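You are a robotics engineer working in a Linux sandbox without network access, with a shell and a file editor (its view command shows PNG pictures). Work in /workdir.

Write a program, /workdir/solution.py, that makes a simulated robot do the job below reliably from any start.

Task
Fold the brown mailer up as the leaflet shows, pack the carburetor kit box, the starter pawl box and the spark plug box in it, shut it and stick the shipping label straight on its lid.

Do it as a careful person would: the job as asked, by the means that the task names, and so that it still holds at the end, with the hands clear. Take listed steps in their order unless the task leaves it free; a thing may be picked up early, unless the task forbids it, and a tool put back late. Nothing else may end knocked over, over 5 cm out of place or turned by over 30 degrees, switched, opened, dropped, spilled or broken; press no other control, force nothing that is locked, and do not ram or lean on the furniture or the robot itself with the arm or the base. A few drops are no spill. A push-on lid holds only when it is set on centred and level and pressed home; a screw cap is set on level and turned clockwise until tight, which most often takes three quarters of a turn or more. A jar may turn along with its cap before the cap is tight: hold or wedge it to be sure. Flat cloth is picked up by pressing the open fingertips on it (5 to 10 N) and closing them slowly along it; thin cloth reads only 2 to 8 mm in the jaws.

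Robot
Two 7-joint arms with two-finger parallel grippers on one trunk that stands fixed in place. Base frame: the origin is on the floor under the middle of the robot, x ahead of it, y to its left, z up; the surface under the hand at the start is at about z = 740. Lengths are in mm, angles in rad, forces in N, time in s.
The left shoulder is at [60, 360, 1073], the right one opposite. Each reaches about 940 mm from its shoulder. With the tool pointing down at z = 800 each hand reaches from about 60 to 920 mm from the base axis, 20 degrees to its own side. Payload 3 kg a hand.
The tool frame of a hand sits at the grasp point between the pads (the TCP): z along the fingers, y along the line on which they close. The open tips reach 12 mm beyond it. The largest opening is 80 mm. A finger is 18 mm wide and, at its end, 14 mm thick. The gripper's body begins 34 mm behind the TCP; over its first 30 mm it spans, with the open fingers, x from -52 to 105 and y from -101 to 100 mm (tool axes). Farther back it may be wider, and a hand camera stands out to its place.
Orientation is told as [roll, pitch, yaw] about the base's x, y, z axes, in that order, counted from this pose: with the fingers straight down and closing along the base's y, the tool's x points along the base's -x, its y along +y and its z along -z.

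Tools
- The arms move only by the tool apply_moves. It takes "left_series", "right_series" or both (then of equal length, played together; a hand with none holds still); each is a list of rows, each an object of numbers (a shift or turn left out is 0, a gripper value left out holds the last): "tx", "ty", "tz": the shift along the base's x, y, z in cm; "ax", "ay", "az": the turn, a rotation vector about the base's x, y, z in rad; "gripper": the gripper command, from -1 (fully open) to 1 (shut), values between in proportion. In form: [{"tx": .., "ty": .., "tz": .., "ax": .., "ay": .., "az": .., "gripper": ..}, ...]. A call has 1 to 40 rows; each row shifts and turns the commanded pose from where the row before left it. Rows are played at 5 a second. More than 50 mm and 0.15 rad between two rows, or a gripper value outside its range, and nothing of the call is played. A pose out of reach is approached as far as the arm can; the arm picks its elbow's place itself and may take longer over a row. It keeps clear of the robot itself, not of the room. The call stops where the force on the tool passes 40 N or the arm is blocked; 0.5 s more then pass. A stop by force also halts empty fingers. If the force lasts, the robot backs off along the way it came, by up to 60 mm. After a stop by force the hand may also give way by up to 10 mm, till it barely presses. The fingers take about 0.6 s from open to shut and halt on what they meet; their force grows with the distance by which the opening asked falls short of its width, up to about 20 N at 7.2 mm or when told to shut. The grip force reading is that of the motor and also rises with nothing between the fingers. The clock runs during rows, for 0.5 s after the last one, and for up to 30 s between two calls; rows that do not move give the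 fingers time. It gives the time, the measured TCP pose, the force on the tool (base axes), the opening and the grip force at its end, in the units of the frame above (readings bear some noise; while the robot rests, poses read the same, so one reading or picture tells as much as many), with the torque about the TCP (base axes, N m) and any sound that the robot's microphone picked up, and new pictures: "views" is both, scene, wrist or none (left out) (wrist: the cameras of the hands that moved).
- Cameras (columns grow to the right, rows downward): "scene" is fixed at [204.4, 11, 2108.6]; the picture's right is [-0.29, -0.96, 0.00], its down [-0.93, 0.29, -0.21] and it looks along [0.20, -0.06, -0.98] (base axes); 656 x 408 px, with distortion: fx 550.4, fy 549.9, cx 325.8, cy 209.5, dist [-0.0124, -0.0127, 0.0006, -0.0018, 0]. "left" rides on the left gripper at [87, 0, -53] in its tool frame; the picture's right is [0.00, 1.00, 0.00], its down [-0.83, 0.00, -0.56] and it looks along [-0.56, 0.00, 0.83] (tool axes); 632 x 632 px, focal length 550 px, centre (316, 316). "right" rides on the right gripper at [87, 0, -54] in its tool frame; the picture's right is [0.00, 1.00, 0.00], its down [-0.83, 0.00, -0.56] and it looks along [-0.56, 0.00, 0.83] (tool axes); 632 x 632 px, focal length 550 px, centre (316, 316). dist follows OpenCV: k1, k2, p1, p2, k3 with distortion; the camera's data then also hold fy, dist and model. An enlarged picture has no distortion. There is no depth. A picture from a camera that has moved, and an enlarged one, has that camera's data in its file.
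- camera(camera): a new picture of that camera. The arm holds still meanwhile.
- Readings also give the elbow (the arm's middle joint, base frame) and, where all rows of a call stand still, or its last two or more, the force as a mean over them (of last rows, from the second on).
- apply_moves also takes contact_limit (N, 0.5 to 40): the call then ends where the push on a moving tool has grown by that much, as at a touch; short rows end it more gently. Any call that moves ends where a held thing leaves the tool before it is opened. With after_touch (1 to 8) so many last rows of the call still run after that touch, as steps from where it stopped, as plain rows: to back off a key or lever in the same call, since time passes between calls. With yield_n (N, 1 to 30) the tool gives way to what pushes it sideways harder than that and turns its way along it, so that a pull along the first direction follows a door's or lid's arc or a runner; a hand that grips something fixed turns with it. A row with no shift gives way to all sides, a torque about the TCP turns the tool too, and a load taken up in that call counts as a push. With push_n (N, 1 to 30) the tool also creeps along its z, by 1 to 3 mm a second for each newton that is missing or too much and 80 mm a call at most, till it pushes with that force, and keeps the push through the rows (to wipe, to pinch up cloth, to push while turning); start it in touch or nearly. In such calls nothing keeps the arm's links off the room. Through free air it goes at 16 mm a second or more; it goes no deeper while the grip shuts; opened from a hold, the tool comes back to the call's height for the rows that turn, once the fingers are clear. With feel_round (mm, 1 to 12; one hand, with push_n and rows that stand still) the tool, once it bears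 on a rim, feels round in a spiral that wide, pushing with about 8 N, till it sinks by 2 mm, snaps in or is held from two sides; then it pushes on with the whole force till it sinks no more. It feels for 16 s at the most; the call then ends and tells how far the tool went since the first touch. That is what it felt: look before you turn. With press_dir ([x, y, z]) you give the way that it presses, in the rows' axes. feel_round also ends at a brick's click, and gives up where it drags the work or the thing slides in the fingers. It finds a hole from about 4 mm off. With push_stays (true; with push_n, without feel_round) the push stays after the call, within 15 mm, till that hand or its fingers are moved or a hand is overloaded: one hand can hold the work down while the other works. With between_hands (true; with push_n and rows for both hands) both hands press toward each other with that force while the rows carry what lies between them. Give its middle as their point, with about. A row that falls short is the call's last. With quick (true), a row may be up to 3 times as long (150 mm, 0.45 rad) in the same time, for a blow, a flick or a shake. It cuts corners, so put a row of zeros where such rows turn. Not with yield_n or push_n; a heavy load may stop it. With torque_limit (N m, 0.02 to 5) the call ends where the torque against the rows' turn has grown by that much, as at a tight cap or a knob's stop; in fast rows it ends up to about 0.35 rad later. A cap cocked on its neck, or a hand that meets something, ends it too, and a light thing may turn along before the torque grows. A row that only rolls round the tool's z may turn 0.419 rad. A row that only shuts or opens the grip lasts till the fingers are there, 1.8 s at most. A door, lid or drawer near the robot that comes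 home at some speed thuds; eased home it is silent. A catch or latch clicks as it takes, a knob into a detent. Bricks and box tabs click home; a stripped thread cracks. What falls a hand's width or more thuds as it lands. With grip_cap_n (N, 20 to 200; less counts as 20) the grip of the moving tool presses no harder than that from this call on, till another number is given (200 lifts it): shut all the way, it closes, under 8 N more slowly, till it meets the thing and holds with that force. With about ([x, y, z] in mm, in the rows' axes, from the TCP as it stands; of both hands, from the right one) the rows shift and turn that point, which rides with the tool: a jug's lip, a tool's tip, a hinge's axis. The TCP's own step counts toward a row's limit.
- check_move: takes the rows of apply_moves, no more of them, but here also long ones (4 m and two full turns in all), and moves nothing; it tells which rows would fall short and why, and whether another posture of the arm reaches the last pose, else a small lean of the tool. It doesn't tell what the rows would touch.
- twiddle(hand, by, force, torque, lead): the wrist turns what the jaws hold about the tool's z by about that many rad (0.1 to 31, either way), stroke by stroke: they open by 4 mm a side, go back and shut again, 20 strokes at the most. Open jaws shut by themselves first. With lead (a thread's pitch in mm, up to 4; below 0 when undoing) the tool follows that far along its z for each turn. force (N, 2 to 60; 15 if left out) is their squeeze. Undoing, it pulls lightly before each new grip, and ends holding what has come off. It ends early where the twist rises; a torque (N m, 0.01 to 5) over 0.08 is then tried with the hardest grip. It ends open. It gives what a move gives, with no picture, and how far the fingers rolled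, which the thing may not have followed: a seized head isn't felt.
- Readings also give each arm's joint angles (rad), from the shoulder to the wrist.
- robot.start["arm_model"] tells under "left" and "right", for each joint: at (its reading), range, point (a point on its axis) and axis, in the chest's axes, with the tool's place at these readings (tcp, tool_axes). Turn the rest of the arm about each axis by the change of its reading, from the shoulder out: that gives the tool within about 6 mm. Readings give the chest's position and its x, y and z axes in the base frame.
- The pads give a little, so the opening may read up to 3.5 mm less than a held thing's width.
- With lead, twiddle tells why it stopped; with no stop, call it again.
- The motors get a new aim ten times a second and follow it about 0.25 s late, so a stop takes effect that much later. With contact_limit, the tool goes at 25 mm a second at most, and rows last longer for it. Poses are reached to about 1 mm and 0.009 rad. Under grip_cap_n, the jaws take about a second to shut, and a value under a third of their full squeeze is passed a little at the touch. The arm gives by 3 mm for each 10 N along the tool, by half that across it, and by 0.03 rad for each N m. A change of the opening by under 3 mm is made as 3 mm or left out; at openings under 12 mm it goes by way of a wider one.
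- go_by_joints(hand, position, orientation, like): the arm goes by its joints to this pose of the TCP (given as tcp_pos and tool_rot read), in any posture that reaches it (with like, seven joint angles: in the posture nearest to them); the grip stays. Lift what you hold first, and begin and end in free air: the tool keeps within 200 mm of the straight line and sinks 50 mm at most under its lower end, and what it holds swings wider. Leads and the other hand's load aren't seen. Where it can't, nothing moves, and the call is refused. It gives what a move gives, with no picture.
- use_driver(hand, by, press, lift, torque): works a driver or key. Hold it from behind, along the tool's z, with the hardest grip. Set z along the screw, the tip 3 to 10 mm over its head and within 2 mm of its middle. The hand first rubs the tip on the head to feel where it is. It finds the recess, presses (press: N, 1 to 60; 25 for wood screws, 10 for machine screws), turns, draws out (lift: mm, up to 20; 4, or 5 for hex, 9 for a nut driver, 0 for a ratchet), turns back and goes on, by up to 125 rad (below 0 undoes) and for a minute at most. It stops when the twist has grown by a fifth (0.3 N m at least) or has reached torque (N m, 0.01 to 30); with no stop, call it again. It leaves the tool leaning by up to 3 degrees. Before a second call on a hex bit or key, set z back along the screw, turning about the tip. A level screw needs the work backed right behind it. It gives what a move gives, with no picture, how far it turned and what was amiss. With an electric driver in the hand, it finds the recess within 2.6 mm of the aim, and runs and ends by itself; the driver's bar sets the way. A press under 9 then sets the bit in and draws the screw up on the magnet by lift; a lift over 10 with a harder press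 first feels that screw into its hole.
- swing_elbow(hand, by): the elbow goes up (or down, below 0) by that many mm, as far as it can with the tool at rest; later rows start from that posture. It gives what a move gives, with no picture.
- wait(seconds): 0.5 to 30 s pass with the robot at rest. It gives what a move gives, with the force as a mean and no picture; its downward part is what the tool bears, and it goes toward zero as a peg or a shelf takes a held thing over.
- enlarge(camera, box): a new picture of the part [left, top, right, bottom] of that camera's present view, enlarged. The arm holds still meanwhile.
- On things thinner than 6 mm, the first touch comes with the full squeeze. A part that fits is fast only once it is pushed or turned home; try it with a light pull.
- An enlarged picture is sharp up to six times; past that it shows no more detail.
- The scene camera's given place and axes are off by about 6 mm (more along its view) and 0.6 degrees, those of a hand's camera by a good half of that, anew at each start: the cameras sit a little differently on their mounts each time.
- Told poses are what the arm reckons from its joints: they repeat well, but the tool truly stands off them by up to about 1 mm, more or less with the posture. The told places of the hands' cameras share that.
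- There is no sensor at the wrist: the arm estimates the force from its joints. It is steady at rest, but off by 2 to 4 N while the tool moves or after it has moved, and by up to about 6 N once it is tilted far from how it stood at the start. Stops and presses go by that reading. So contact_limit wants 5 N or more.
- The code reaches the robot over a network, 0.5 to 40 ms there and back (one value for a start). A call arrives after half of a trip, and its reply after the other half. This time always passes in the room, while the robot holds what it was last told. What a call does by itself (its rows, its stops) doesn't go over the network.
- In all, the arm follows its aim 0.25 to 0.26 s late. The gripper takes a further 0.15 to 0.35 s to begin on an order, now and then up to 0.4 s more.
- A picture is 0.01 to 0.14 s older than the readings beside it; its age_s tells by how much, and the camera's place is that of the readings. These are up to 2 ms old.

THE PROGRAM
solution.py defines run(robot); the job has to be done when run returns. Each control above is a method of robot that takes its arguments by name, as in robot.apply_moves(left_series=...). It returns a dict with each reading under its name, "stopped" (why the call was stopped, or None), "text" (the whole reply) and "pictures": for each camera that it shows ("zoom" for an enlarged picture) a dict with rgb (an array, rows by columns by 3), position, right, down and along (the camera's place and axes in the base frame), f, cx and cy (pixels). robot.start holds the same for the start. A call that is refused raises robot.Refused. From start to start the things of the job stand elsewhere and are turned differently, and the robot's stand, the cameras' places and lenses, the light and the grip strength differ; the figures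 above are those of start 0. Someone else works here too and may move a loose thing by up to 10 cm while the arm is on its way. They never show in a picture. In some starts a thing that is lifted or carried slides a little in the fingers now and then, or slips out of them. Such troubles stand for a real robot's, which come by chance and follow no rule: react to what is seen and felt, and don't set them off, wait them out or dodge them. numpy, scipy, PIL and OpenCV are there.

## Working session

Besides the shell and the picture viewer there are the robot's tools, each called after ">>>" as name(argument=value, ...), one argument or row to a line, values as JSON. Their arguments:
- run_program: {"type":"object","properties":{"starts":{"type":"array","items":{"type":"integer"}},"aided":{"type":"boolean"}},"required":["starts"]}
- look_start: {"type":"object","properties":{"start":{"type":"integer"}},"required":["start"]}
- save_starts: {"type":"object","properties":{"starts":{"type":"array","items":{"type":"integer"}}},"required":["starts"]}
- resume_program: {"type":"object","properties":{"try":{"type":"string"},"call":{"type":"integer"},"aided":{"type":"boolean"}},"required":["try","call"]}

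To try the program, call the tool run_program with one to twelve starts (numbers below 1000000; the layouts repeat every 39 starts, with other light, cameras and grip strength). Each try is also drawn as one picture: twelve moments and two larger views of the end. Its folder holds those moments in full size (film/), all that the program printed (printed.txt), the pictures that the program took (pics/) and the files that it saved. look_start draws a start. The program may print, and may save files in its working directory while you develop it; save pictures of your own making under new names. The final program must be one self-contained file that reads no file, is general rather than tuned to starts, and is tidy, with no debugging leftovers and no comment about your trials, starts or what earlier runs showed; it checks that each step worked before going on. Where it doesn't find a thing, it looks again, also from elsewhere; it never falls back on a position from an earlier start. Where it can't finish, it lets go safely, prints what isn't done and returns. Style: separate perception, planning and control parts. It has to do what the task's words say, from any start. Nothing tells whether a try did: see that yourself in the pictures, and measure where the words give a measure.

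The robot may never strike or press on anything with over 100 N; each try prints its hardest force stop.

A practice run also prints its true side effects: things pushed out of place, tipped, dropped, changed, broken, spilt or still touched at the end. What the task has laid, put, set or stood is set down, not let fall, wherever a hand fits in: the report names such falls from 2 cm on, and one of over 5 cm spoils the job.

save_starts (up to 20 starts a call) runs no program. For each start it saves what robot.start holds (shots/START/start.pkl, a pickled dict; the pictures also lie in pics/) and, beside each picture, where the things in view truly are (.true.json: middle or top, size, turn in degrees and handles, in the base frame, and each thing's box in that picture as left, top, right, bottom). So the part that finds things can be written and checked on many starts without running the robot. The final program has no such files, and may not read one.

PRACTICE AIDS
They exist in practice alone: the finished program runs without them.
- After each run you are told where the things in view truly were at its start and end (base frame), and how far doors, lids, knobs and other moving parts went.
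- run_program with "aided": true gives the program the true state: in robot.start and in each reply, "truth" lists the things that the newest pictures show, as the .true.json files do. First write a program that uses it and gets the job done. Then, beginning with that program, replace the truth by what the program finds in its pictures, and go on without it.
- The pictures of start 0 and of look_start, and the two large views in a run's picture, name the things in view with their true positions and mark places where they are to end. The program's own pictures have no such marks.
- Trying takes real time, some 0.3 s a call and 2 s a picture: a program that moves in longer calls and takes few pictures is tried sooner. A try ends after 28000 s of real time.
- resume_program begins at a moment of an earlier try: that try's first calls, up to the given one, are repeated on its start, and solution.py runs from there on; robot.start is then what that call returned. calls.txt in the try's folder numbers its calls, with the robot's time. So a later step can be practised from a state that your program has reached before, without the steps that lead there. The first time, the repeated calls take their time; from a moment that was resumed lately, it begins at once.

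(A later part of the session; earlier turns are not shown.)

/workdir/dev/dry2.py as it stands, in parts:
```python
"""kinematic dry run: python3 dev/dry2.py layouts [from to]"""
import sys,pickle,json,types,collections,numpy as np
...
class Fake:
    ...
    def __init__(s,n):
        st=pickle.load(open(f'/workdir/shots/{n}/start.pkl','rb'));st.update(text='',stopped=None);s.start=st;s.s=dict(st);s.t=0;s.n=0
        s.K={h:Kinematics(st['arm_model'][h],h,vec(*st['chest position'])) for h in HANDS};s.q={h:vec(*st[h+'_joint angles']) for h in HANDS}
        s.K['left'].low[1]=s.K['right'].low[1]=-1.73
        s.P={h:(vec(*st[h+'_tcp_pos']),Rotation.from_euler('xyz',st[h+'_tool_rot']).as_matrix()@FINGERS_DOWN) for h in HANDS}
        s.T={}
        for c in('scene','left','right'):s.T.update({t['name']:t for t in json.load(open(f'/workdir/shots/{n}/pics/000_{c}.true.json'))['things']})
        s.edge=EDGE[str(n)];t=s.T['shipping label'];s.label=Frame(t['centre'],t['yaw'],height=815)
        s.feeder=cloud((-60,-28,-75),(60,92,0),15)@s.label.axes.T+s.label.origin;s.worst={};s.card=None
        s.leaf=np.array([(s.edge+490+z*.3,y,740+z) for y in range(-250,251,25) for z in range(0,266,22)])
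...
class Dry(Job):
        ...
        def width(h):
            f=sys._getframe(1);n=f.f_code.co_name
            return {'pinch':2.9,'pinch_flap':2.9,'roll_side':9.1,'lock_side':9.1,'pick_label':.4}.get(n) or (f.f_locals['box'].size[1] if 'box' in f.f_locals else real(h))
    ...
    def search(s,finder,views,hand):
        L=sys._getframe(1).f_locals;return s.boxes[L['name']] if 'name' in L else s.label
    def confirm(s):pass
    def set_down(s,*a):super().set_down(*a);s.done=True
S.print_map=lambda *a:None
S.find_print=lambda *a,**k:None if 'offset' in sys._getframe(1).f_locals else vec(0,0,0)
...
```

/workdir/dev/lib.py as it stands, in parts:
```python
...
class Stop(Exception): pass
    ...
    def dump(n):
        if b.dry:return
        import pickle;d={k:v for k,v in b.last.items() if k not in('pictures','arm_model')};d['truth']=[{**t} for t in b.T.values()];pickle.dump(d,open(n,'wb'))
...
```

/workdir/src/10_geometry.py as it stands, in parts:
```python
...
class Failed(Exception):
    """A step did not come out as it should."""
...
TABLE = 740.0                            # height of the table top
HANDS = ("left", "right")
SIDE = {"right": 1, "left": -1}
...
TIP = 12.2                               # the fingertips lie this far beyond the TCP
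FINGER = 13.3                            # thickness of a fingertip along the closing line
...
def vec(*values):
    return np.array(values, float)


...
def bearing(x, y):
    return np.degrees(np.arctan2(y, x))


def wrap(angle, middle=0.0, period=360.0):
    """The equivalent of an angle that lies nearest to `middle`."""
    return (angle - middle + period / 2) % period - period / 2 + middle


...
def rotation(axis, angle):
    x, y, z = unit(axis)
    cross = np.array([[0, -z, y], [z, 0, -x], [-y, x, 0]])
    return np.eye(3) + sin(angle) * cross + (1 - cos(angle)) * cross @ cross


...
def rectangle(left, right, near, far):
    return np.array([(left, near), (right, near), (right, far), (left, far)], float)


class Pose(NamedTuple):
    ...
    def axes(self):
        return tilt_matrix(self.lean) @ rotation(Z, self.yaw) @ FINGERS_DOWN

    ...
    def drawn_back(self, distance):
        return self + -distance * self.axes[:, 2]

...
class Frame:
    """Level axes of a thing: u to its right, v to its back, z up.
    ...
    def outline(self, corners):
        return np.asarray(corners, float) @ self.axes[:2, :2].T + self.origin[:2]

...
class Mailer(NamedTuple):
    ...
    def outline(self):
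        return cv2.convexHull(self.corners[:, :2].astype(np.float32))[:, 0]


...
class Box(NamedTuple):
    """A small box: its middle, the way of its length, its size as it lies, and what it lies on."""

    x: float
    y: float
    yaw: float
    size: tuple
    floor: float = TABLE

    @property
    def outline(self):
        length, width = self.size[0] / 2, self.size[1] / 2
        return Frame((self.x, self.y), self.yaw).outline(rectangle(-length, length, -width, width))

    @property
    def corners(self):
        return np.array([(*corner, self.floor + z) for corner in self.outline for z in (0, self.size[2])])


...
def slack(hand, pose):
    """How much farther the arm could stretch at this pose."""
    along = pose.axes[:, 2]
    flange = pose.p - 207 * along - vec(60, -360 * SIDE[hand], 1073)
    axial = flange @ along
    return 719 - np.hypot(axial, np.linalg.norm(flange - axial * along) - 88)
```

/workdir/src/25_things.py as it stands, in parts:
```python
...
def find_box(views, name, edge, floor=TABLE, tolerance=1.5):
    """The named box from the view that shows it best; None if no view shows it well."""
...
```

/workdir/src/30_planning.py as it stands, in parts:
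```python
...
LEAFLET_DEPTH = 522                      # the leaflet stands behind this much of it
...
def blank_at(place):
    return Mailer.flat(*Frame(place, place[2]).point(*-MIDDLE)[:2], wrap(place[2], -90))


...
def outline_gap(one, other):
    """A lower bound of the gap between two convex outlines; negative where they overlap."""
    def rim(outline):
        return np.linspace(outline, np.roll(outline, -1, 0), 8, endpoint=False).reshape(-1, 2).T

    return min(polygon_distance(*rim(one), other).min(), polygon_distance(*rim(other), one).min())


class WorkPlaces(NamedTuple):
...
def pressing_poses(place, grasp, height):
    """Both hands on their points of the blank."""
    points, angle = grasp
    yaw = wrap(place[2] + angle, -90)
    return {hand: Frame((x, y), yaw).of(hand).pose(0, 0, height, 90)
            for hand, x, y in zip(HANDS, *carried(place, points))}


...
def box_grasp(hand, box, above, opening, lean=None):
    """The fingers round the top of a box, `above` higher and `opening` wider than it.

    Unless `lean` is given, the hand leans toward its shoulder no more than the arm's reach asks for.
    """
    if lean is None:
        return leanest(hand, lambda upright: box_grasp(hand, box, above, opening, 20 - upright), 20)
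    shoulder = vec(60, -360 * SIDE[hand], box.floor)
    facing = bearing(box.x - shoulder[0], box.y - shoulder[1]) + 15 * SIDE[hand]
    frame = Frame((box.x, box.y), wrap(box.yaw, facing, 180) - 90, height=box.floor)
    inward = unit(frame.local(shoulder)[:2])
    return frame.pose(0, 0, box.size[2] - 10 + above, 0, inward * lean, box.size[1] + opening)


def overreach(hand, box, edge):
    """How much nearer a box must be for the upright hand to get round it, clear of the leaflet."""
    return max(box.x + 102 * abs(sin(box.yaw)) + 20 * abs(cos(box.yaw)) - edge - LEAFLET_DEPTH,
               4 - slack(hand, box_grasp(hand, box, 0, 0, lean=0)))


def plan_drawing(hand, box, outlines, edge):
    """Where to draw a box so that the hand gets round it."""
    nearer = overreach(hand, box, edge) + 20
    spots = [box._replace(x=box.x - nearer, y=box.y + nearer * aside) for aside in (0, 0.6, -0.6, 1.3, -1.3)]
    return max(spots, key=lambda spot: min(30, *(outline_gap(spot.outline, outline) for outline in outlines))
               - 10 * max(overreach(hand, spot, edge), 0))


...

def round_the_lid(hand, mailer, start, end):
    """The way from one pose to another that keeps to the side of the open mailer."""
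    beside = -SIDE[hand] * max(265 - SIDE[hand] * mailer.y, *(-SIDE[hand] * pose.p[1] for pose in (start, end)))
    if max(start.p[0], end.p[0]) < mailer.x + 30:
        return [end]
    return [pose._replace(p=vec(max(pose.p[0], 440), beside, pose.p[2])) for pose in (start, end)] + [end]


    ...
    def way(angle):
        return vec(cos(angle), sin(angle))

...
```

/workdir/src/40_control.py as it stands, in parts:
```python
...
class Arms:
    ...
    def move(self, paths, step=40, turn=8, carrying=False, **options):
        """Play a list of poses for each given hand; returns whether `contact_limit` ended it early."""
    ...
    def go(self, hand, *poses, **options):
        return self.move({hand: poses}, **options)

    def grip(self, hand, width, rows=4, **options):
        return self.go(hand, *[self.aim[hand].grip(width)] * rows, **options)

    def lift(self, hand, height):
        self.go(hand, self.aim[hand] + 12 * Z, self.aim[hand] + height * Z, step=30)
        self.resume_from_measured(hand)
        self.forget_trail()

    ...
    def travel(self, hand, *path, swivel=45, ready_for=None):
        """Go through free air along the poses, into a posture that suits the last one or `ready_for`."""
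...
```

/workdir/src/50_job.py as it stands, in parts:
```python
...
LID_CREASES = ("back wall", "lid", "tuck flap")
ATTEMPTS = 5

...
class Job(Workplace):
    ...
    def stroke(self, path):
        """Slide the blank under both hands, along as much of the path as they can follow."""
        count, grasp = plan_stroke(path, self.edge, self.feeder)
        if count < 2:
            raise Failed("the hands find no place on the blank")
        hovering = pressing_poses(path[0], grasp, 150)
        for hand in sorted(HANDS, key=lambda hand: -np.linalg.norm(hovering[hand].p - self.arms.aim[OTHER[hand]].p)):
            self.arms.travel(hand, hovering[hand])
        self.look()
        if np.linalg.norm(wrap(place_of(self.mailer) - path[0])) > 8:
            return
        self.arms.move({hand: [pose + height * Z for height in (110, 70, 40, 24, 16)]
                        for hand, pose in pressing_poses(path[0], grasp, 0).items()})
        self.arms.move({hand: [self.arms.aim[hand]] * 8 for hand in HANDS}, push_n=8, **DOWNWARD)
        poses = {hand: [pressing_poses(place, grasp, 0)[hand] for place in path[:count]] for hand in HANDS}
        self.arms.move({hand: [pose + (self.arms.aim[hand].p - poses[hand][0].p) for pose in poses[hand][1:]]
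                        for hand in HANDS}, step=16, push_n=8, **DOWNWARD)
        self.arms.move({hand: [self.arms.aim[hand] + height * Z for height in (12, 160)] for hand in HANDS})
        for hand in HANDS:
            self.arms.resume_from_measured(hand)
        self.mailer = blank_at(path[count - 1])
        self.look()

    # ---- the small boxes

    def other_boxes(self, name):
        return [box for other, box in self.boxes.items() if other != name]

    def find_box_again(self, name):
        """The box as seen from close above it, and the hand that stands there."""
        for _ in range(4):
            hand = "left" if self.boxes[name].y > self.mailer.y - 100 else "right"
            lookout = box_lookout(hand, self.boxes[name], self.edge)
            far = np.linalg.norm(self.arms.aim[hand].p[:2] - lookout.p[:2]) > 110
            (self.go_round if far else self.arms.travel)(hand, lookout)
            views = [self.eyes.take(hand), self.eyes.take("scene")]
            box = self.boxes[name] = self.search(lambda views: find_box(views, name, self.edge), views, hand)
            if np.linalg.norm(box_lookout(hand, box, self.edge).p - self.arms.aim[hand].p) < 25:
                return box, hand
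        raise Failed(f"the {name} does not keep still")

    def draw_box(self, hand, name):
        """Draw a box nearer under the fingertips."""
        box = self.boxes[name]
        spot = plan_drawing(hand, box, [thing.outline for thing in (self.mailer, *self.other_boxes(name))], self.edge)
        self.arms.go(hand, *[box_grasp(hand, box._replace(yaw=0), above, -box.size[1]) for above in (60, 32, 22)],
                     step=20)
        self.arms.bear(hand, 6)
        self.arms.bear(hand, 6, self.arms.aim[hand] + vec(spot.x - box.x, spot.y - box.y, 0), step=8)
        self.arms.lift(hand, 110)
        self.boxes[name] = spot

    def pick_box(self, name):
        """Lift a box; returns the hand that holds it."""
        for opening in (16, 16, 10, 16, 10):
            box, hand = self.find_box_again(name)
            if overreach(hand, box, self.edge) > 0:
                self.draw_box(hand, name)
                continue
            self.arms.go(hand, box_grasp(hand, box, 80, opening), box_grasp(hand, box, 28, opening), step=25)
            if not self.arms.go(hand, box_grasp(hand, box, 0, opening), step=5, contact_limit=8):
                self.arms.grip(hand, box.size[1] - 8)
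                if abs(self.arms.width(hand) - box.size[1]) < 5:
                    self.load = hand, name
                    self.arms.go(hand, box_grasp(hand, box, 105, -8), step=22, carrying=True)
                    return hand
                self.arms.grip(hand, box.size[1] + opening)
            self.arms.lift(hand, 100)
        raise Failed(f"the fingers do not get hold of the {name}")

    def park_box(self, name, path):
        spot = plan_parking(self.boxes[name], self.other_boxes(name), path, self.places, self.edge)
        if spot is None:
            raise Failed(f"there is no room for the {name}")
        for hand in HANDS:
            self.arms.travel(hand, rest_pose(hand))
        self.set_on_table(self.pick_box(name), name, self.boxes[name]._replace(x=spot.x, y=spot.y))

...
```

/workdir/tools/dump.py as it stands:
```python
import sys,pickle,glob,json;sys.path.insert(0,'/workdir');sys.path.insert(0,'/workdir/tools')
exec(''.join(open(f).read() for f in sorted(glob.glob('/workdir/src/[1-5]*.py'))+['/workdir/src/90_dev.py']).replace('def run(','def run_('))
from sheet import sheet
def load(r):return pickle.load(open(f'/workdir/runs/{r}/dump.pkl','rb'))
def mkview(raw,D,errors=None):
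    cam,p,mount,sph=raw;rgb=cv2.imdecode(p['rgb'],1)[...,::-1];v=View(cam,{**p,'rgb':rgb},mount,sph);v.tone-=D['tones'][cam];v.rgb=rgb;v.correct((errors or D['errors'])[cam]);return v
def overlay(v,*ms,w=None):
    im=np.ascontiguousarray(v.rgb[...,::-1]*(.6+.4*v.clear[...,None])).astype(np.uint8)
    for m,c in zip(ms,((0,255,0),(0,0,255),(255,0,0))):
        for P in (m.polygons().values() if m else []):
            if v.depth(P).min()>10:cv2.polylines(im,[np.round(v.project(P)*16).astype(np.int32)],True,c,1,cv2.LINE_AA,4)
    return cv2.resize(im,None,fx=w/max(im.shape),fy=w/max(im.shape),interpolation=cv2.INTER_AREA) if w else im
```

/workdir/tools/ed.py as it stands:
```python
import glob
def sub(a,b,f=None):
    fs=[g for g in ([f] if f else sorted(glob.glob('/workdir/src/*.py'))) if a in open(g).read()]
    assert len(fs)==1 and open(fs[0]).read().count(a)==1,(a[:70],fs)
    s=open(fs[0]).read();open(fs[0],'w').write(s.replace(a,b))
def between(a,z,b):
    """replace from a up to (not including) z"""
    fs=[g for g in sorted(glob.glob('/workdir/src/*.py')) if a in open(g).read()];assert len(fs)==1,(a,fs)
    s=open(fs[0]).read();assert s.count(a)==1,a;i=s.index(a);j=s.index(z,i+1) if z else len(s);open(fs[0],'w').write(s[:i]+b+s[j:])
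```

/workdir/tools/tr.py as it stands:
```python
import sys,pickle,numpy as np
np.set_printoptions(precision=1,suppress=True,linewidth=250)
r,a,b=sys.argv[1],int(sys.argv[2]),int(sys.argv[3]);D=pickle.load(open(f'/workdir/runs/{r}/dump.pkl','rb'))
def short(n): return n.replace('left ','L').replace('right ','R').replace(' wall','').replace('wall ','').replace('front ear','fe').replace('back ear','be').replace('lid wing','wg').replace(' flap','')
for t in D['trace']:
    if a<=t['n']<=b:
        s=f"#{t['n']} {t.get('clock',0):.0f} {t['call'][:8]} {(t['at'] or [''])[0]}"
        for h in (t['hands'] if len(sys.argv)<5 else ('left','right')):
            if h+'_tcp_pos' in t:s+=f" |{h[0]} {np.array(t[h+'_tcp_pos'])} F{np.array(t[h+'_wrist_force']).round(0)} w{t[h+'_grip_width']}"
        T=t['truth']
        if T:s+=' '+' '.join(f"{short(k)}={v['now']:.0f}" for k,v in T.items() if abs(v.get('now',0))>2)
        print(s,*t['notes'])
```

```bash
cd /workdir; cat > /tmp/e3.py <<'E'
import sys;sys.path.insert(0,'tools')
from ed import *
between('''        self.arms.move({hand: [pose + height * Z for height in (110, 70, 40, 24, 16)]''','''        self.mailer = blank_at(path[count - 1])''','''        pressing = [pressing_poses(place, grasp, -1) for place in path[:count]]
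        self.arms.move({hand: [pressing[0][hand] + height * Z for height in (110, 70, 40, 22, 12, 6, 3, 0, 0)]
                        for hand in HANDS})
        self.arms.move({hand: [poses[hand] for poses in (*pressing[1:], pressing[-1])] for hand in HANDS}, step=16)
        self.arms.move({hand: [self.arms.aim[hand] + height * Z for height in (12, 160)] for hand in HANDS})
''')
sub("return frame.pose(0, 0, box.size[2] - 10 + above, 0,","return frame.pose(0, 0, box.size[2] - GRIP_DEPTH + above, 0,")
sub('''# ---- the small boxes


def plan_parking''','''# ---- the small boxes

GRIP_DEPTH = 12.5
GRIP_PLAY = 16                           # the fingers come down this much wider than a box
HAND_OUTLINE = np.array([(-52, -17), (-20, -102), (20, -102), (108, -20), (108, 20), (20, 102), (-20, 102), (-52, 17)])


def plan_parking''')
between("def plan_drawing(","def round_the_lid(",'''def crowding(hand, box, others, mailer):
    """How much room the fingers lack among other boxes, or the hand beside the folded mailer."""
    span, pose = (box.size[1] + GRIP_PLAY) / 2 + FINGER, box_grasp(hand, box, 0, 0, lean=0)
    fingers = Frame((box.x, box.y), box.yaw).outline(rectangle(-9, 9, -span, span))
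    gaps = [outline_gap(fingers, other.outline) for other in others]
    if mailer.folds["front wall"] > 20:
        gaps.append(outline_gap(pose.p[:2] + HAND_OUTLINE @ pose.axes[:2, :2].T, mailer.outline))
    return 2 - min(gaps, default=99)


def drawing_pose(hand, box, way):
    """The edge of the shut fingertips on top of a box, with the hand leaning the way it will draw it."""
    heading = bearing(*way[:2])
    frame = Frame((box.x, box.y), wrap(heading, 40 * SIDE[hand], 180) - 90, height=box.floor)
    ahead = np.sign(frame.way(0, 1) @ way)
    return frame.pose(0, -4 * ahead, box.size[2], 0, (0, 20 * ahead), 0, (-9 * ahead, 0, TIP))


def plan_drawing(hand, box, others, mailer, edge):
    """The shift that lets the hand get round a box."""
    outlines = [thing.outline for thing in (mailer, *others)]

    def gaps(shift):
        return np.minimum([outline_gap(box.shifted(shift).outline, outline) for outline in outlines], 12)

    def cost(shift):
        spot, pose = box.shifted(shift), drawing_pose(hand, box, shift)
        lacks = (overreach(hand, spot, edge) + 15, crowding(hand, spot, others, mailer) + 12, edge + 50 - spot.x,
                 abs(spot.y) - max(560, abs(box.y)), 8 - slack(hand, pose),
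                 pose.drawn_back(34).p[0] + 102 * abs(pose.axes[0, 1]) - edge - LEAFLET_DEPTH,
                 3 * max((gaps(0 * X) - gaps(share * shift)).max() for share in (0.3, 1)))
        return np.linalg.norm(shift) + 10 * np.maximum(lacks, 0).sum()

    return min((rotation(Z, heading) @ X * distance
                for heading in range(0, 360, 30) for distance in (20, 35, 55, 80, 115)), key=cost)


def box_lookout(hand, box, edge):
    return box_grasp(hand, box._replace(yaw=0) if overreach(hand, box, edge) > 0 else box, 128, GRIP_PLAY)


''')
sub('''    floor: float = TABLE

''','''    floor: float = TABLE

    def shifted(self, shift):
        return self._replace(x=self.x + shift[0], y=self.y + shift[1])

''')
sub('''            box = self.boxes[name] = self.search(lambda views: find_box(views, name, self.edge), views, hand)
''','''            self.boxes = {other: find_box(views, other, self.edge) or box for other, box in self.boxes.items()}
            box = self.boxes[name] = self.search(lambda views: find_box(views, name, self.edge), views, hand)
''')
between("    def draw_box(self, hand, name):","    def park_box(",'''    def draw_box(self, hand, name):
        """Draw a box, under the fingertips, to where the hand gets round it."""
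        shift = plan_drawing(hand, self.boxes[name], self.other_boxes(name), self.mailer, self.edge)
        on_top = drawing_pose(hand, self.boxes[name], shift)
        self.arms.travel(hand, on_top + 115 * Z)
        self.arms.go(hand, *[on_top + height * Z for height in (80, 45, 22, 10, 4, 0, -2.5)])
        self.arms.go(hand, *[on_top + (shift - 2.5 * Z)] * 2, step=8)
        self.arms.lift(hand, 115)
        self.boxes[name] = self.boxes[name].shifted(shift)

    def pick_box(self, name):
        """Lift a box; returns the hand that holds it."""
        for _ in range(5):
            box, hand = self.find_box_again(name)
            if max(overreach(hand, box, self.edge), crowding(hand, box, self.other_boxes(name), self.mailer)) > 0:
                self.draw_box(hand, name)
                continue
            self.arms.go(hand, *[box_grasp(hand, box, above, GRIP_PLAY) for above in (80, 28)], step=25)
            if not self.arms.go(hand, box_grasp(hand, box, 0, GRIP_PLAY), step=5, contact_limit=8):
                self.arms.grip(hand, box.size[1] - 8)
                if abs(self.arms.width(hand) - box.size[1]) < 5:
                    self.load = hand, name
                    self.arms.go(hand, box_grasp(hand, box, 105, -8), step=22, carrying=True)
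                    return hand
                self.arms.grip(hand, box.size[1] + GRIP_PLAY)
            self.arms.lift(hand, 100)
        raise Failed(f"the fingers do not get hold of the {name}")

''')
sub("ATTEMPTS = 5","ATTEMPTS = 6")
s=open('dev/dry2.py').read()
s=s.replace("S.print_map=","S.find_box=lambda *a:None\nS.print_map=").replace("    def confirm(s):pass\n","    def confirm(s):pass\n    def draw_box(s,h,n):b=s.boxes[n];super().draw_box(h,n);print('draw',s.r.lay,s.r.step,n[:5],vec(*b[:3]),vec(*s.boxes[n][:2])-b[:2],round(overreach(h,b,s.edge)),round(crowding(h,b,s.other_boxes(n),s.mailer)))\n").replace("s.start=st;","s.lay=n;s.start=st;")
open('dev/dry2.py','w').write(s)
E
python3 /tmp/e3.py; (OMP_NUM_THREADS=1 python3 dev/dry2.py all > /tmp/dry.txt 2>&1 &); sed -n '/--- 10 /,/--- 11 /p' runs/071_start24/log.txt | cut -c1-260;  sed -n '/--- 14 /,/--- 18 /p' runs/071_start20/log.txt | cut -c1-260
```

```text
#304 510s --- 10 roll the right side in
#312 520s true 493.9 121.5 -89.4 front=88 back=87 lid=-26 Rfe=89 Rbe=91 Lfe=90 Lbe=90 Louter=90 Ltop=81 Linner=98 | miss [-0.6 -0.2  0.2] {'Ltop': 6, 'Linner': -8}
#317 525s true 494.7 122.5 -88.9 front=88 back=88 lid=-26 Rfe=89 Rbe=91 Lfe=90 Lbe=90 Louter=90 Ltop=81 Linner=98 | miss [0.9 1.5 0.2] {'Ltop': 6, 'Linner': -8}
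#324 545s ['lock_side:2049'] STOP stopped in row 3 (right hand): the held thing left the tool; the commanded pose is now the measured one
#326 549s ['lock_side:2055'] heard: click, click
#335 563s true 492.0 122.7 -88.9 front=88 back=85 lid=-26 Rfe=90 Rbe=90 Router=90 Rtop=84 Rinner=95 Lfe=90 Lbe=88 Louter=90 Ltop=81 Linner=98 | miss [ 0.7  0.4 -0. ] {'Rtop': -19, 'Rinner': -31, 'Ltop': 6, 'Linner': -8}
#335 563s FAILED the inner wall has not locked
#345 572s true 492.0 122.7 -88.9 front=91 back=89 lid=-26 Rfe=90 Rbe=91 Router=90 Rtop=84 Rinner=95 Lfe=90 Lbe=90 Louter=90 Ltop=81 Linner=98 | miss [ 0.6  0.5 -0. ] {'Rtop': -18, 'Rinner': -31, 'Ltop': 6, 'Linner': -8}
#345 572s --- 10 roll the right side in
#353 581s true 492.3 122.5 -88.9 front=89 back=89 lid=-26 Rfe=90 Rbe=91 Router=90 Rtop=84 Rinner=64 Lfe=90 Lbe=90 Louter=90 Ltop=81 Linner=98 | miss [-0.6  0.1 -0.1] {'Rtop': -18, 'Ltop': 6, 'Linner': -8}
#358 587s true 493.3 123.3 -87.7 front=89 back=89 lid=-26 Rfe=90 Rbe=91 Router=90 Rtop=84 Rinner=95 Lfe=90 Lbe=90 Louter=90 Ltop=81 Linner=98 | miss [ 0.3  1.1 -0.3] {'back': 3, 'Rtop': -18, 'Rinner': -31, 'Ltop': 6, 'Linner': -8}
#375 623s true 491.0 123.0 -87.8 front=89 back=85 lid=-25 Rfe=90 Rbe=90 Router=90 Rtop=87 Rinner=92 Lfe=90 Lbe=90 Louter=90 Ltop=81 Linner=98 | miss [ 0.3  0.5 -0.2] {'Rtop': 3, 'Ltop': 6, 'Linner': -8}
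#375 623s --- 11 pack the carburetor kit box
#413 670s --- 14 fold the left lid wing in
#422 680s true 437.6 99.0 -90.6 front=91 back=89 lid=-25 Rfe=87 Rbe=90 Router=89 Rtop=85 Rinner=91 Lfe=90 Lbe=90 Louter=90 Ltop=80 Linner=100 | miss [-0.8  0.5 -0. ] {'lid': -3, 'Rtop': 5, 'Ltop': 5, 'Linner': -6}
#441 714s true 440.0 99.7 -90.6 front=91 back=90 lid=-27 Rfe=90 Rbe=90 Router=90 Rtop=85 Rinner=95 Lfe=89 Lbe=90 Louter=90 Ltop=80 Linner=100 Lwg=85 | miss [-0.4 -0.3  0.1] {'Rtop': 5, 'Rinner': -5, 'Ltop': 3, 'Linner': -7, 'Lwg': 4}
#441 714s --- 15 fold the right lid wing in
#448 719s true 440.2 100.0 -90.6 front=91 back=90 lid=-27 Rfe=90 Rbe=87 Router=90 Rtop=85 Rinner=95 Lfe=89 Lbe=87 Louter=91 Ltop=83 Linner=92 Lwg=85 | miss [-0.1 -0.8  0.1] {'back': 3, 'lid': -5, 'Rtop': 4, 'Rinner': -5, 'Lwg': 4}
#467 755s true 441.0 99.3 -90.6 front=91 back=92 lid=-30 Rfe=90 Rbe=87 Router=90 Rtop=85 Rinner=95 Rwg=86 Lfe=89 Lbe=90 Louter=90 Ltop=80 Linner=100 Lwg=85 | miss [-0.2 -0.1  0.2] {'Rtop': 5, 'Rinner': -5, 'Ltop': 4, 'Linner': -7, 'Lwg': 4}
#467 755s --- 16 fold the tuck flap
#472 758s true 441.3 99.0 -90.6 front=89 back=90 lid=-27 Rfe=87 Rbe=87 Router=90 Rtop=89 Rinner=90 Rwg=86 Lfe=90 Lbe=90 Louter=90 Ltop=80 Linner=100 Lwg=85 | miss [-0.4  0.3  0.3] {'back': 3, 'lid': -6, 'Ltop': 4, 'Linner': -6, 'Lwg': 4}
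#480 769s REFUSED go_by_joints right [604.   55.1 994.1] it found no way there; nothing moved
#481 770s ['pinch_flap:2091'] right hand out of reach, approached as far as the arm can: row 2 (row 2: the arm is stretched; short by 6.0 mm and 0.0 r
#484 770s true 441.3 99.0 -90.6 front=90 back=90 lid=-27 Rfe=87 Rbe=87 Router=90 Rtop=89 Rinner=95 Rwg=86 Lfe=90 Lbe=90 Louter=90 Ltop=80 Linner=100 Lwg=85 | miss [-0.7  1.1  0.1] {'back': 4, 'lid': -8, 'Rinner': -4, 'Ltop': 4, 'Linner': -6, 'Lwg': 4}
#493 787s true 435.7 96.0 -90.0 front=90 back=90 lid=-28 tuck=62 Rfe=87 Rbe=87 Router=90 Rtop=85 Rinner=90 Rwg=86 Lfe=89 Lbe=90 Louter=90 Ltop=80 Linner=100 Lwg=85 | miss [1.  0.6 0.4] {'back': 4, 'lid': -8, 'Rtop': 5, 'Ltop': 4, 'Linner': -7, 'Lwg': 4}
#493 787s --- 17 shut the lid
#497 789s true 435.7 95.5 -90.0 front=90 back=90 lid=-28 tuck=62 Rfe=87 Rbe=87 Router=90 Rtop=89 Rinner=90 Rwg=86 Lfe=89 Lbe=90 Louter=90 Ltop=80 Linner=100 Lwg=85 | miss [0.1 1.  0.4] {'back': 4, 'lid': -7, 'Ltop': 4, 'Linner': -7, 'Lwg': 5}
#517 822s true 434.0 92.7 -90.0 front=91 back=90 lid=50 tuck=90 Rfe=90 Rbe=90 Router=90 Rtop=85 Rinner=95 Rwg=88 Lfe=89 Lbe=90 Louter=90 Ltop=79 Linner=100 Lwg=88 | miss [0.1 0.3 0.1] {'Rfe': -3, 'Rtop': 4, 'Rinner': -5, 'Ltop': 4, 'Linner': -7}
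#517 822s FAILED the lid stays open
#527 832s true 434.3 92.7 -90.0 front=91 back=91 lid=50 tuck=51 Rfe=87 Rbe=87 Router=90 Rtop=85 Rinner=95 Rwg=88 Lfe=89 Lbe=87 Louter=90 Ltop=79 Linner=100 Lwg=88 | miss [-0.   0.1  0.1] {'tuck': -27, 'Rtop': 4, 'Rinner': -5, 'Rwg': -5, 'Ltop': 4, 'Linner': -7
#527 832s --- 17 shut the lid
#533 838s true 434.3 92.7 -90.0 front=91 back=91 lid=50 tuck=51 Rfe=90 Rbe=87 Router=90 Rtop=85 Rinner=95 Rwg=88 Lfe=89 Lbe=87 Louter=90 Ltop=79 Linner=100 Lwg=88 | miss [-0.2  0.2  0.2] {'tuck': -27, 'Rfe': -3, 'Rtop': 4, 'Rinner': -5, 'Rwg': -5, 'Louter': 4,
#544 856s ['shut_lid:2152'] STOP stopped in row 13 (left hand): the force on the tool passed its limit at 40 N (the readings are from after the stop); the commanded pose is now the me
#544 856s FAILED stopped in row 13 (left hand): the force on the tool passed its limit at 40 N (the readings are from after the stop); the commanded pose is now the measured one
#558 873s true 446.2 91.0 -88.9 front=91 back=90 lid=51 tuck=64 Rfe=90 Rbe=87 Router=90 Rtop=85 Rinner=95 Rwg=88 Lfe=90 Lbe=87 Louter=90 Ltop=79 Linner=100 Lwg=88 | miss [-0.2  0.2  0.1] {'Rfe': -3, 'Rtop': 4, 'Rinner': -5, 'Rwg': -7, 'Ltop': 3, 'Linner': -7, 
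#558 873s --- 17 shut the lid
#564 879s true 446.3 91.0 -88.9 front=91 back=90 lid=51 tuck=64 Rfe=86 Rbe=87 Router=90 Rtop=85 Rinner=95 Rwg=88 Lfe=90 Lbe=87 Louter=90 Ltop=79 Linner=100 Lwg=88 | miss [-0.5  0.3  0.2] {'Rtop': 4, 'Rinner': -4, 'Rwg': -7, 'Ltop': 3, 'Linner': -7, 'Lwg': 6}
#587 916s true 445.7 87.0 -88.9 front=92 back=91 lid=90 tuck=90 Rfe=90 Rbe=87 Router=90 Rtop=85 Rinner=95 Rwg=89 Lfe=90 Lbe=87 Louter=90 Ltop=79 Linner=100 Lwg=89 | miss [-0.9 -0.5  0.3] {'lid': -3, 'Rfe': -3, 'Rtop': 4, 'Rinner': -4, 'Rwg': -8, 'Ltop': 3, 'Li
#587 916s --- 18 stick the label on the lid
```

```bash
cd /workdir; python3 tools/tr.py 071_start20 493 587 | grep -v -e camera -e enlarge | sed 's/ \(front\|Rfe\|Rbe\|Lfe\|Lbe\|Router\|Louter\|Rtop\|Ltop\|Rinner\|Linner\)=[-0-9]*//g' | cut -c1-210; cat dev/show.py
```

```text
#494 789 go_by_jo hold_rim:2125 |l [400.9 226.9 863.7] F[-1. -1. -2.] w40.0 tuck=62 Lwg=85 Rwg=86 lid=-28 back=90
#498 792 apply_mo hold_rim:2127 |l [410.9 207.  824.3] F[-2. -1. -1.] w40.0 tuck=62 Lwg=85 Rwg=86 lid=-28 back=90
#499 794 apply_mo hold_rim:2128 |l [410.6 207.5 812.9] F[-2.  2. 17.] w40.0 tuck=62 Lwg=85 Rwg=86 lid=-28 back=90
#500 795 apply_mo hold_rim:2128 |l [410.8 208.5 811.9] F[ 0.  2. 16.] w40.0 tuck=62 Lwg=85 Rwg=86 lid=-28 back=90
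#501 796 apply_mo shut_lid:2150 |r [509.6  65.2 984.4] F[-2.  1.  3.] w58.9 tuck=62 Lwg=85 Rwg=86 lid=-28 back=90
#502 798 go_by_jo shut_lid:2150 |r [ 530.4   82.7 1002.7] F[-2.  2. -1.] w58.9 tuck=62 Lwg=85 lid=-28 back=90 Rwg=86
#503 800 go_by_jo shut_lid:2150 |r [593.8  82.9 980.1] F[-2.  2. -0.] w58.9 tuck=62 Lwg=85 lid=-28 back=90 Rwg=86
#504 801 go_by_jo shut_lid:2150 |r [582.5  82.6 954.2] F[-1.  1.  0.] w58.9 tuck=62 lid=-28 Lwg=85 Rwg=86 back=90
#505 804 apply_mo shut_lid:2152 |r [507.3  82.5 923.2] F[-1.  3.  3.] w37.5 tuck=111 lid=-9 Lwg=85 Rwg=86 back=91
#506 810 apply_mo shut_lid:2154 |r [395.7  82.  846.2] F[ 3. -5. 28.] w47.1 tuck=105 Lwg=89 lid=60 Rwg=88
#507 812 apply_mo shut_lid:2158 |r [376.2  82.6 826. ] F[-1.  1.  4.] w56.7 Lwg=89 tuck=59 lid=85 Rwg=89
#508 814 apply_mo shut_lid:2159 |r [376.1  82.7 823.1] F[-3. -0. 13.] w56.4 Lwg=89 tuck=48 lid=87 Rwg=89
#509 815 apply_mo shut_lid:2160 |r [375.6  81.8 892.4] F[-1.  0.  0.] w56.7 tuck=51 Lwg=88 lid=50 Rwg=88
#510 816 apply_mo shut_lid:2161 |l [410.7 208.2 872.1] F[-1. -1. -2.] w40.0 tuck=51 Lwg=88 lid=50 Rwg=88
#511 817 go_by_jo stand_by:1664 |l [439.7 259.2 892.8] F[-1.  0. -2.] w40.0 tuck=51 lid=50 Lwg=88 Rwg=88
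#512 819 go_by_jo stand_by:1664 |l [490.2 347.5 927. ] F[-0. -1.  1.] w40.0 tuck=51 lid=50 Rwg=88 Lwg=88
#513 821 go_by_jo stand_by:1664 |r [407.3 -22.1 907.3] F[-1.  1.  0.] w56.7 Rwg=88 tuck=51 lid=50 back=91
#514 822 go_by_jo stand_by:1664 |r [ 447.7 -155.1  927.4] F[ 0.  2. -0.] w56.7 Rwg=88 Lwg=88
#518 827 apply_mo let_go:1749 |l [490.2 347.9 927.1] F[0. 0. 0.] w63.9 Rwg=88 Lwg=88 lid=50
#519 829 apply_mo let_go:1749 |r [ 447.7 -154.9  927.3] F[-0.  2. -0.] w79.7 Rwg=88 Lwg=88 lid=50
#520 830 apply_mo withdraw:1756 |l [489.5 347.8 942.9] F[ 1.  1. -2.] w63.9 Rwg=88 Lwg=88 lid=50
#521 831 go_by_jo go_round:1669 |l [490.6 344.1 927.4] F[-0.  1. -0.] w63.9 Rwg=88 Lwg=88 lid=50
#522 832 apply_mo withdraw:1756 |r [ 447.3 -154.7  942.2] F[-2.  1.  0.] w79.7 Rwg=88 Lwg=88 lid=50
#523 832 go_by_jo go_round:1669 |r [ 449.1 -158.6  927.1] F[-0.  1.  1.] w79.7 Rwg=88 Lwg=88 lid=50
#528 836 apply_mo hold_rim:2125 |l [490.5 344.1 927.4] F[-1.  1. -0.] w40.0 Rwg=88 Lwg=88 lid=50 tuck=51 back=91
#529 837 go_by_jo hold_rim:2125 |l [435.6 271.8 889.5] F[-0.  0. -2.] w40.0 Lwg=88 lid=50 tuck=51 Rwg=88 back=91
#530 838 go_by_jo hold_rim:2125 |l [399.4 223.3 864.2] F[-1.  0. -1.] w40.0 Lwg=88 tuck=51 lid=50 back=91 Rwg=88
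#534 840 apply_mo hold_rim:2127 |l [408.8 203.2 824.1] F[-0.  1. -2.] w40.0 Lwg=88 lid=50 tuck=51 back=91 Rwg=88
#535 842 apply_mo hold_rim:2128 |l [409.6 204.  812.8] F[-2.  1. 18.] w40.0 Lwg=88 lid=50 tuck=51 back=91 Rwg=88
#536 844 apply_mo hold_rim:2128 |l [409.5 204.  812.4] F[ 1.  3. 14.] w40.0 Lwg=88 lid=50 tuck=51 back=91 Rwg=88
#537 844 apply_mo shut_lid:2150 |r [ 448.9 -158.5  927.1] F[-1.  0.  1.] w57.7 Lwg=88 lid=50 tuck=51 back=91 Rwg=88
#538 846 go_by_jo shut_lid:2150 |r [499.3 -40.  979.2] F[-1.  1. -0.] w57.7 Lwg=88 lid=50 tuck=51 back=91 Rwg=88
#539 848 go_by_jo shut_lid:2150 |r [ 521.5   12.6 1002.9] F[-2.  2. -0.] w57.7 Lwg=88 lid=50 tuck=51 back=91 Rwg=88
#540 849 go_by_jo shut_lid:2150 |r [ 548.5   78.3 1031.3] F[-2.  2. -2.] w57.7 Lwg=88 lid=50 tuck=51 back=91 Rwg=88
#541 851 go_by_jo shut_lid:2150 |r [450.3  77.3 990.5] F[-1.  0.  1.] w57.7 Lwg=89 lid=50 tuck=51 back=91 Rwg=88
#542 852 go_by_jo shut_lid:2150 |r [379.8  77.1 961.9] F[-1.  1. -0.] w57.7 Lwg=89 tuck=51 lid=50 back=91 Rwg=88
#543 853 go_by_jo shut_lid:2150 |r [386.8  77.8 938.1] F[-1.  0.  0.] w57.7 Lwg=89 tuck=51 lid=50 Rwg=88 back=91
#544 856 apply_mo shut_lid:2152 |r [396.9  77.2 856.6] F[-2. -0.  1.] w45.6 tuck=86 Lwg=88 lid=62 Rwg=88 back=89 STOP stopped in row 13 (left hand): the force on the tool passed its limit at 40 N (the readings 
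#545 859 apply_mo back_off:1769 |r [387.2  78.4 937. ] F[-1.  2.  0.] w57.4 Lwg=88 tuck=64 lid=52 Rwg=88 back=90
#546 861 apply_mo let_go:1749 |l [409.7 204.5 811.4] F[-2.  0. -0.] w63.9 Lwg=88 tuck=64 lid=51 Rwg=88 back=90
#547 862 apply_mo let_go:1751 |l [409.8 248.4 866.2] F[-0. -0. -2.] w63.9 tuck=64 Lwg=88 lid=51 Rwg=88 back=90
#548 864 apply_mo let_go:1749 |r [387.2  78.4 936.9] F[-1.  2.  2.] w80.0 tuck=64 Lwg=88 lid=51 Rwg=88 back=90
#549 865 apply_mo withdraw:1756 |l [409.3 248.7 929.6] F[ 0. -1. -0.] w63.9 tuck=64 lid=51 Lwg=88 Rwg=88 back=90
#550 867 go_by_jo go_round:1669 |l [440.4 356.7 930.2] F[-2.  0. -2.] w63.9 tuck=64 lid=51 Rwg=88 Lwg=88 back=90
#551 869 go_by_jo go_round:1669 |l [489.8 344.  927.2] F[0. 1. 0.] w63.9 tuck=64 lid=51 Rwg=88 Lwg=88 back=90
#552 870 apply_mo withdraw:1756 |r [386.8  78.3 952.6] F[-1. -0.  0.] w80.0 tuck=64 lid=51 Rwg=88 Lwg=88 back=90
#553 871 go_by_jo go_round:1669 |r [413.7 -25.3 941.4] F[-1.  1.  1.] w80.0 Rwg=88 tuck=64 lid=51 Lwg=88 back=90
#554 873 go_by_jo go_round:1669 |r [ 449.5 -158.4  927.2] F[-0.  2.  0.] w80.0 Rwg=88 Lwg=88 tuck=64 lid=51 back=90
#559 876 apply_mo hold_rim:2125 |l [489.7 344.2 927.2] F[1. 1. 0.] w40.0 Rwg=88 Lwg=88 tuck=64 lid=51 back=90
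#560 878 go_by_jo hold_rim:2125 |l [440.3 270.8 888.8] F[ 1.  0. -1.] w40.0 Lwg=88 lid=51 tuck=64 Rwg=88 back=90
#561 879 go_by_jo hold_rim:2125 |l [407.3 221.4 863.6] F[-1. -0. -1.] w40.0 Lwg=88 tuck=64 lid=51 back=90 Rwg=88
#565 881 apply_mo hold_rim:2127 |l [417.8 201.4 823.7] F[-1. -1. -0.] w40.0 Lwg=88 lid=51 tuck=64 back=90 Rwg=88
#566 883 apply_mo hold_rim:2128 |l [418.4 202.1 812.7] F[-0. -1. 16.] w40.0 Lwg=88 lid=51 tuck=64 back=90 Rwg=88
#567 884 apply_mo hold_rim:2128 |l [418.4 202.  812.6] F[-1. -0. 18.] w40.0 Lwg=88 lid=51 tuck=64 back=90 Rwg=88
#568 886 apply_mo shut_lid:2150 |r [ 449.1 -158.4  927.4] F[-2.  1.  1.] w66.0 Lwg=88 lid=51 tuck=64 back=90 Rwg=88
#569 887 go_by_jo shut_lid:2150 |r [493.8 -46.9 962.8] F[-2.  0. -1.] w66.0 Lwg=88 lid=51 tuck=64 back=90 Rwg=88
#570 888 go_by_jo shut_lid:2150 |r [516.8   8.9 980.4] F[-1.  1.  1.] w66.0 Lwg=88 lid=51 tuck=64 back=90 Rwg=88
#571 890 go_by_jo shut_lid:2150 |r [ 544.6   78.  1002.9] F[-2.  1.  0.] w66.0 Lwg=88 lid=51 tuck=64 back=90 Rwg=88
#572 892 go_by_jo shut_lid:2150 |r [458.5  76.7 960.9] F[-1.  1. -0.] w66.0 Lwg=88 tuck=64 lid=50 back=90 Rwg=88
#573 893 go_by_jo shut_lid:2150 |r [404.2  75.7 921.1] F[-1. -0.  0.] w66.0 Lwg=88 tuck=64 lid=50 Rwg=88 back=90
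#574 894 go_by_jo shut_lid:2150 |r [407.8  74.9 909.1] F[-0. -1. -0.] w66.0 Lwg=89 tuck=64 lid=50 Rwg=88 back=90
#575 896 apply_mo shut_lid:2152 |r [408.3  76.2 838.8] F[-2.  1.  2.] w45.9 tuck=108 Lwg=89 lid=69 Rwg=89
#576 903 apply_mo shut_lid:2154 |r [406.8  75.4 836.4] F[-2.  0.  2.] w43.1 tuck=107 Lwg=89 lid=71 Rwg=89
#577 905 apply_mo shut_lid:2158 |r [386.   74.8 825.9] F[-1. -0.  0.] w55.8 Lwg=89 tuck=94 lid=85 Rwg=89
#578 907 apply_mo shut_lid:2159 |r [385.9  74.5 818.7] F[-1.  0.  3.] w56.1 Lwg=89 tuck=90 lid=90 Rwg=89
#579 908 apply_mo shut_lid:2160 |r [386.3  73.7 893.8] F[-2.  0. -1.] w56.1 Lwg=89 lid=90 tuck=90 back=91 Rwg=89
#580 910 apply_mo shut_lid:2161 |l [418.2 201.2 871.9] F[ 1. -0. -2.] w40.0 Lwg=89 lid=90 tuck=90 Rwg=89
#581 911 go_by_jo stand_by:1664 |l [444.8 252.4 891.5] F[-0.  0. -1.] w40.0 lid=90 tuck=90 Lwg=89 Rwg=89
#582 913 go_by_jo stand_by:1664 |l [490.5 343.  927.4] F[ 0.  1. -1.] w40.0 lid=90 tuck=90 Rwg=89 Lwg=89 back=91
#583 914 go_by_jo stand_by:1664 |r [418.6 -43.  909.3] F[-1.  1.  1.] w56.1 Rwg=89 lid=90 tuck=90 back=91 Lwg=89
#584 916 go_by_jo stand_by:1664 |r [ 450.5 -160.2  927.1] F[-0.  1. -0.] w56.1 Rwg=89 Lwg=89 lid=90 tuck=90
"""python3 dev/show.py run:look ... -> v/show.png (green true, red tracked); -c card image; -n no overlay"""
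import sys;sys.path.insert(0,'/workdir/tools')
from dump import *
rows=[];C={}
for a in sys.argv[1:]:
    if a[0]=='-':continue
    r,i=a.split(':');D=C.get(r) or C.setdefault(r,load(r));L=D['looks'][int(i)];views=[mkview(v,D,L['errors']) for v in L['views']][-3:]
    s=real_track(views,Mailer(*L['expected']),Job.steps(Job.__new__(Job))[L['step']].creases if L['by']=='look_again' else [k for k in L['worked'] if k!='tuck flap' or L['step']>15]);t=L['true'] and Mailer(*L['true'])
    print(a,L['step'],L['by'],'\n exp ',describe(Mailer(*L['expected'])),'\n true',t and describe(t),'\n seen',s and describe(s))
    row=np.zeros((560,560*3,3),np.uint8)
    for k,v in enumerate(views):
        if '-c' in sys.argv:v.rgb=np.repeat(v.card[...,None]*255,3,2)
        im=overlay(v,*(() if '-n' in sys.argv else (t,s)),w=560);row[:im.shape[0],560*k:560*k+im.shape[1]]=im
    rows.append(row)
cv2.imwrite('/workdir/v/show.png',np.concatenate(rows))
```

```bash
cd /workdir; python3 - <<'E'
import pickle
D=pickle.load(open('runs/071_start24/dump.pkl','rb'))
print([(i,L['n']) for i,L in enumerate(D['looks']) if 330<L['n']<380])
E
cat /tmp/dry.txt
```

```text
[(24, 335), (25, 345), (26, 353), (27, 358), (28, 375)]
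```

```bash
cd /workdir; OMP_NUM_THREADS=1 python3 dev/show.py 071_start24:24 071_start20:$(python3 -c "
import pickle
D=pickle.load(open('runs/071_start20/dump.pkl','rb'))
print([i for i,L in enumerate(D['looks']) if L['n']==527][0])")
```

```text
071_start24:24 10 look 
 exp  495.6 124.0 -88.7 front=88 back=85 lid=-26 Rfe=90 Rbe=91 Router=90 Rtop=90 Rinner=90 Lfe=90 Lbe=88 Louter=91 Ltop=87 Linner=91 
 true 492.0 122.7 -88.9 front=88 back=85 lid=-26 Rfe=90 Rbe=90 Router=90 Rtop=84 Rinner=95 Lfe=90 Lbe=88 Louter=90 Ltop=81 Linner=98 
 seen 492.8 123.1 -88.9 front=91 back=89 lid=-26 Rfe=90 Rbe=91 Router=91 Rtop=90 Rinner=91 Lfe=90 Lbe=88 Louter=91 Ltop=87 Linner=91
071_start20:42 17 look_again 
 exp  434.1 93.0 -89.9 front=92 back=91 lid=50 tuck=25 Rfe=87 Rbe=87 Router=90 Rtop=89 Rinner=90 Rwg=86 Lfe=89 Lbe=87 Louter=92 Ltop=83 Linner=93 Lwg=91 
 true 434.3 92.7 -90.0 front=91 back=91 lid=50 tuck=51 Rfe=87 Rbe=87 Router=90 Rtop=85 Rinner=95 Rwg=88 Lfe=89 Lbe=87 Louter=90 Ltop=79 Linner=100 Lwg=88 
 seen 434.3 92.7 -89.9 front=92 back=92 lid=49 tuck=24 Rfe=86 Rbe=87 Router=90 Rtop=89 Rinner=90 Rwg=83 Lfe=89 Lbe=87 Louter=92 Ltop=83 Linner=93 Lwg=93
```

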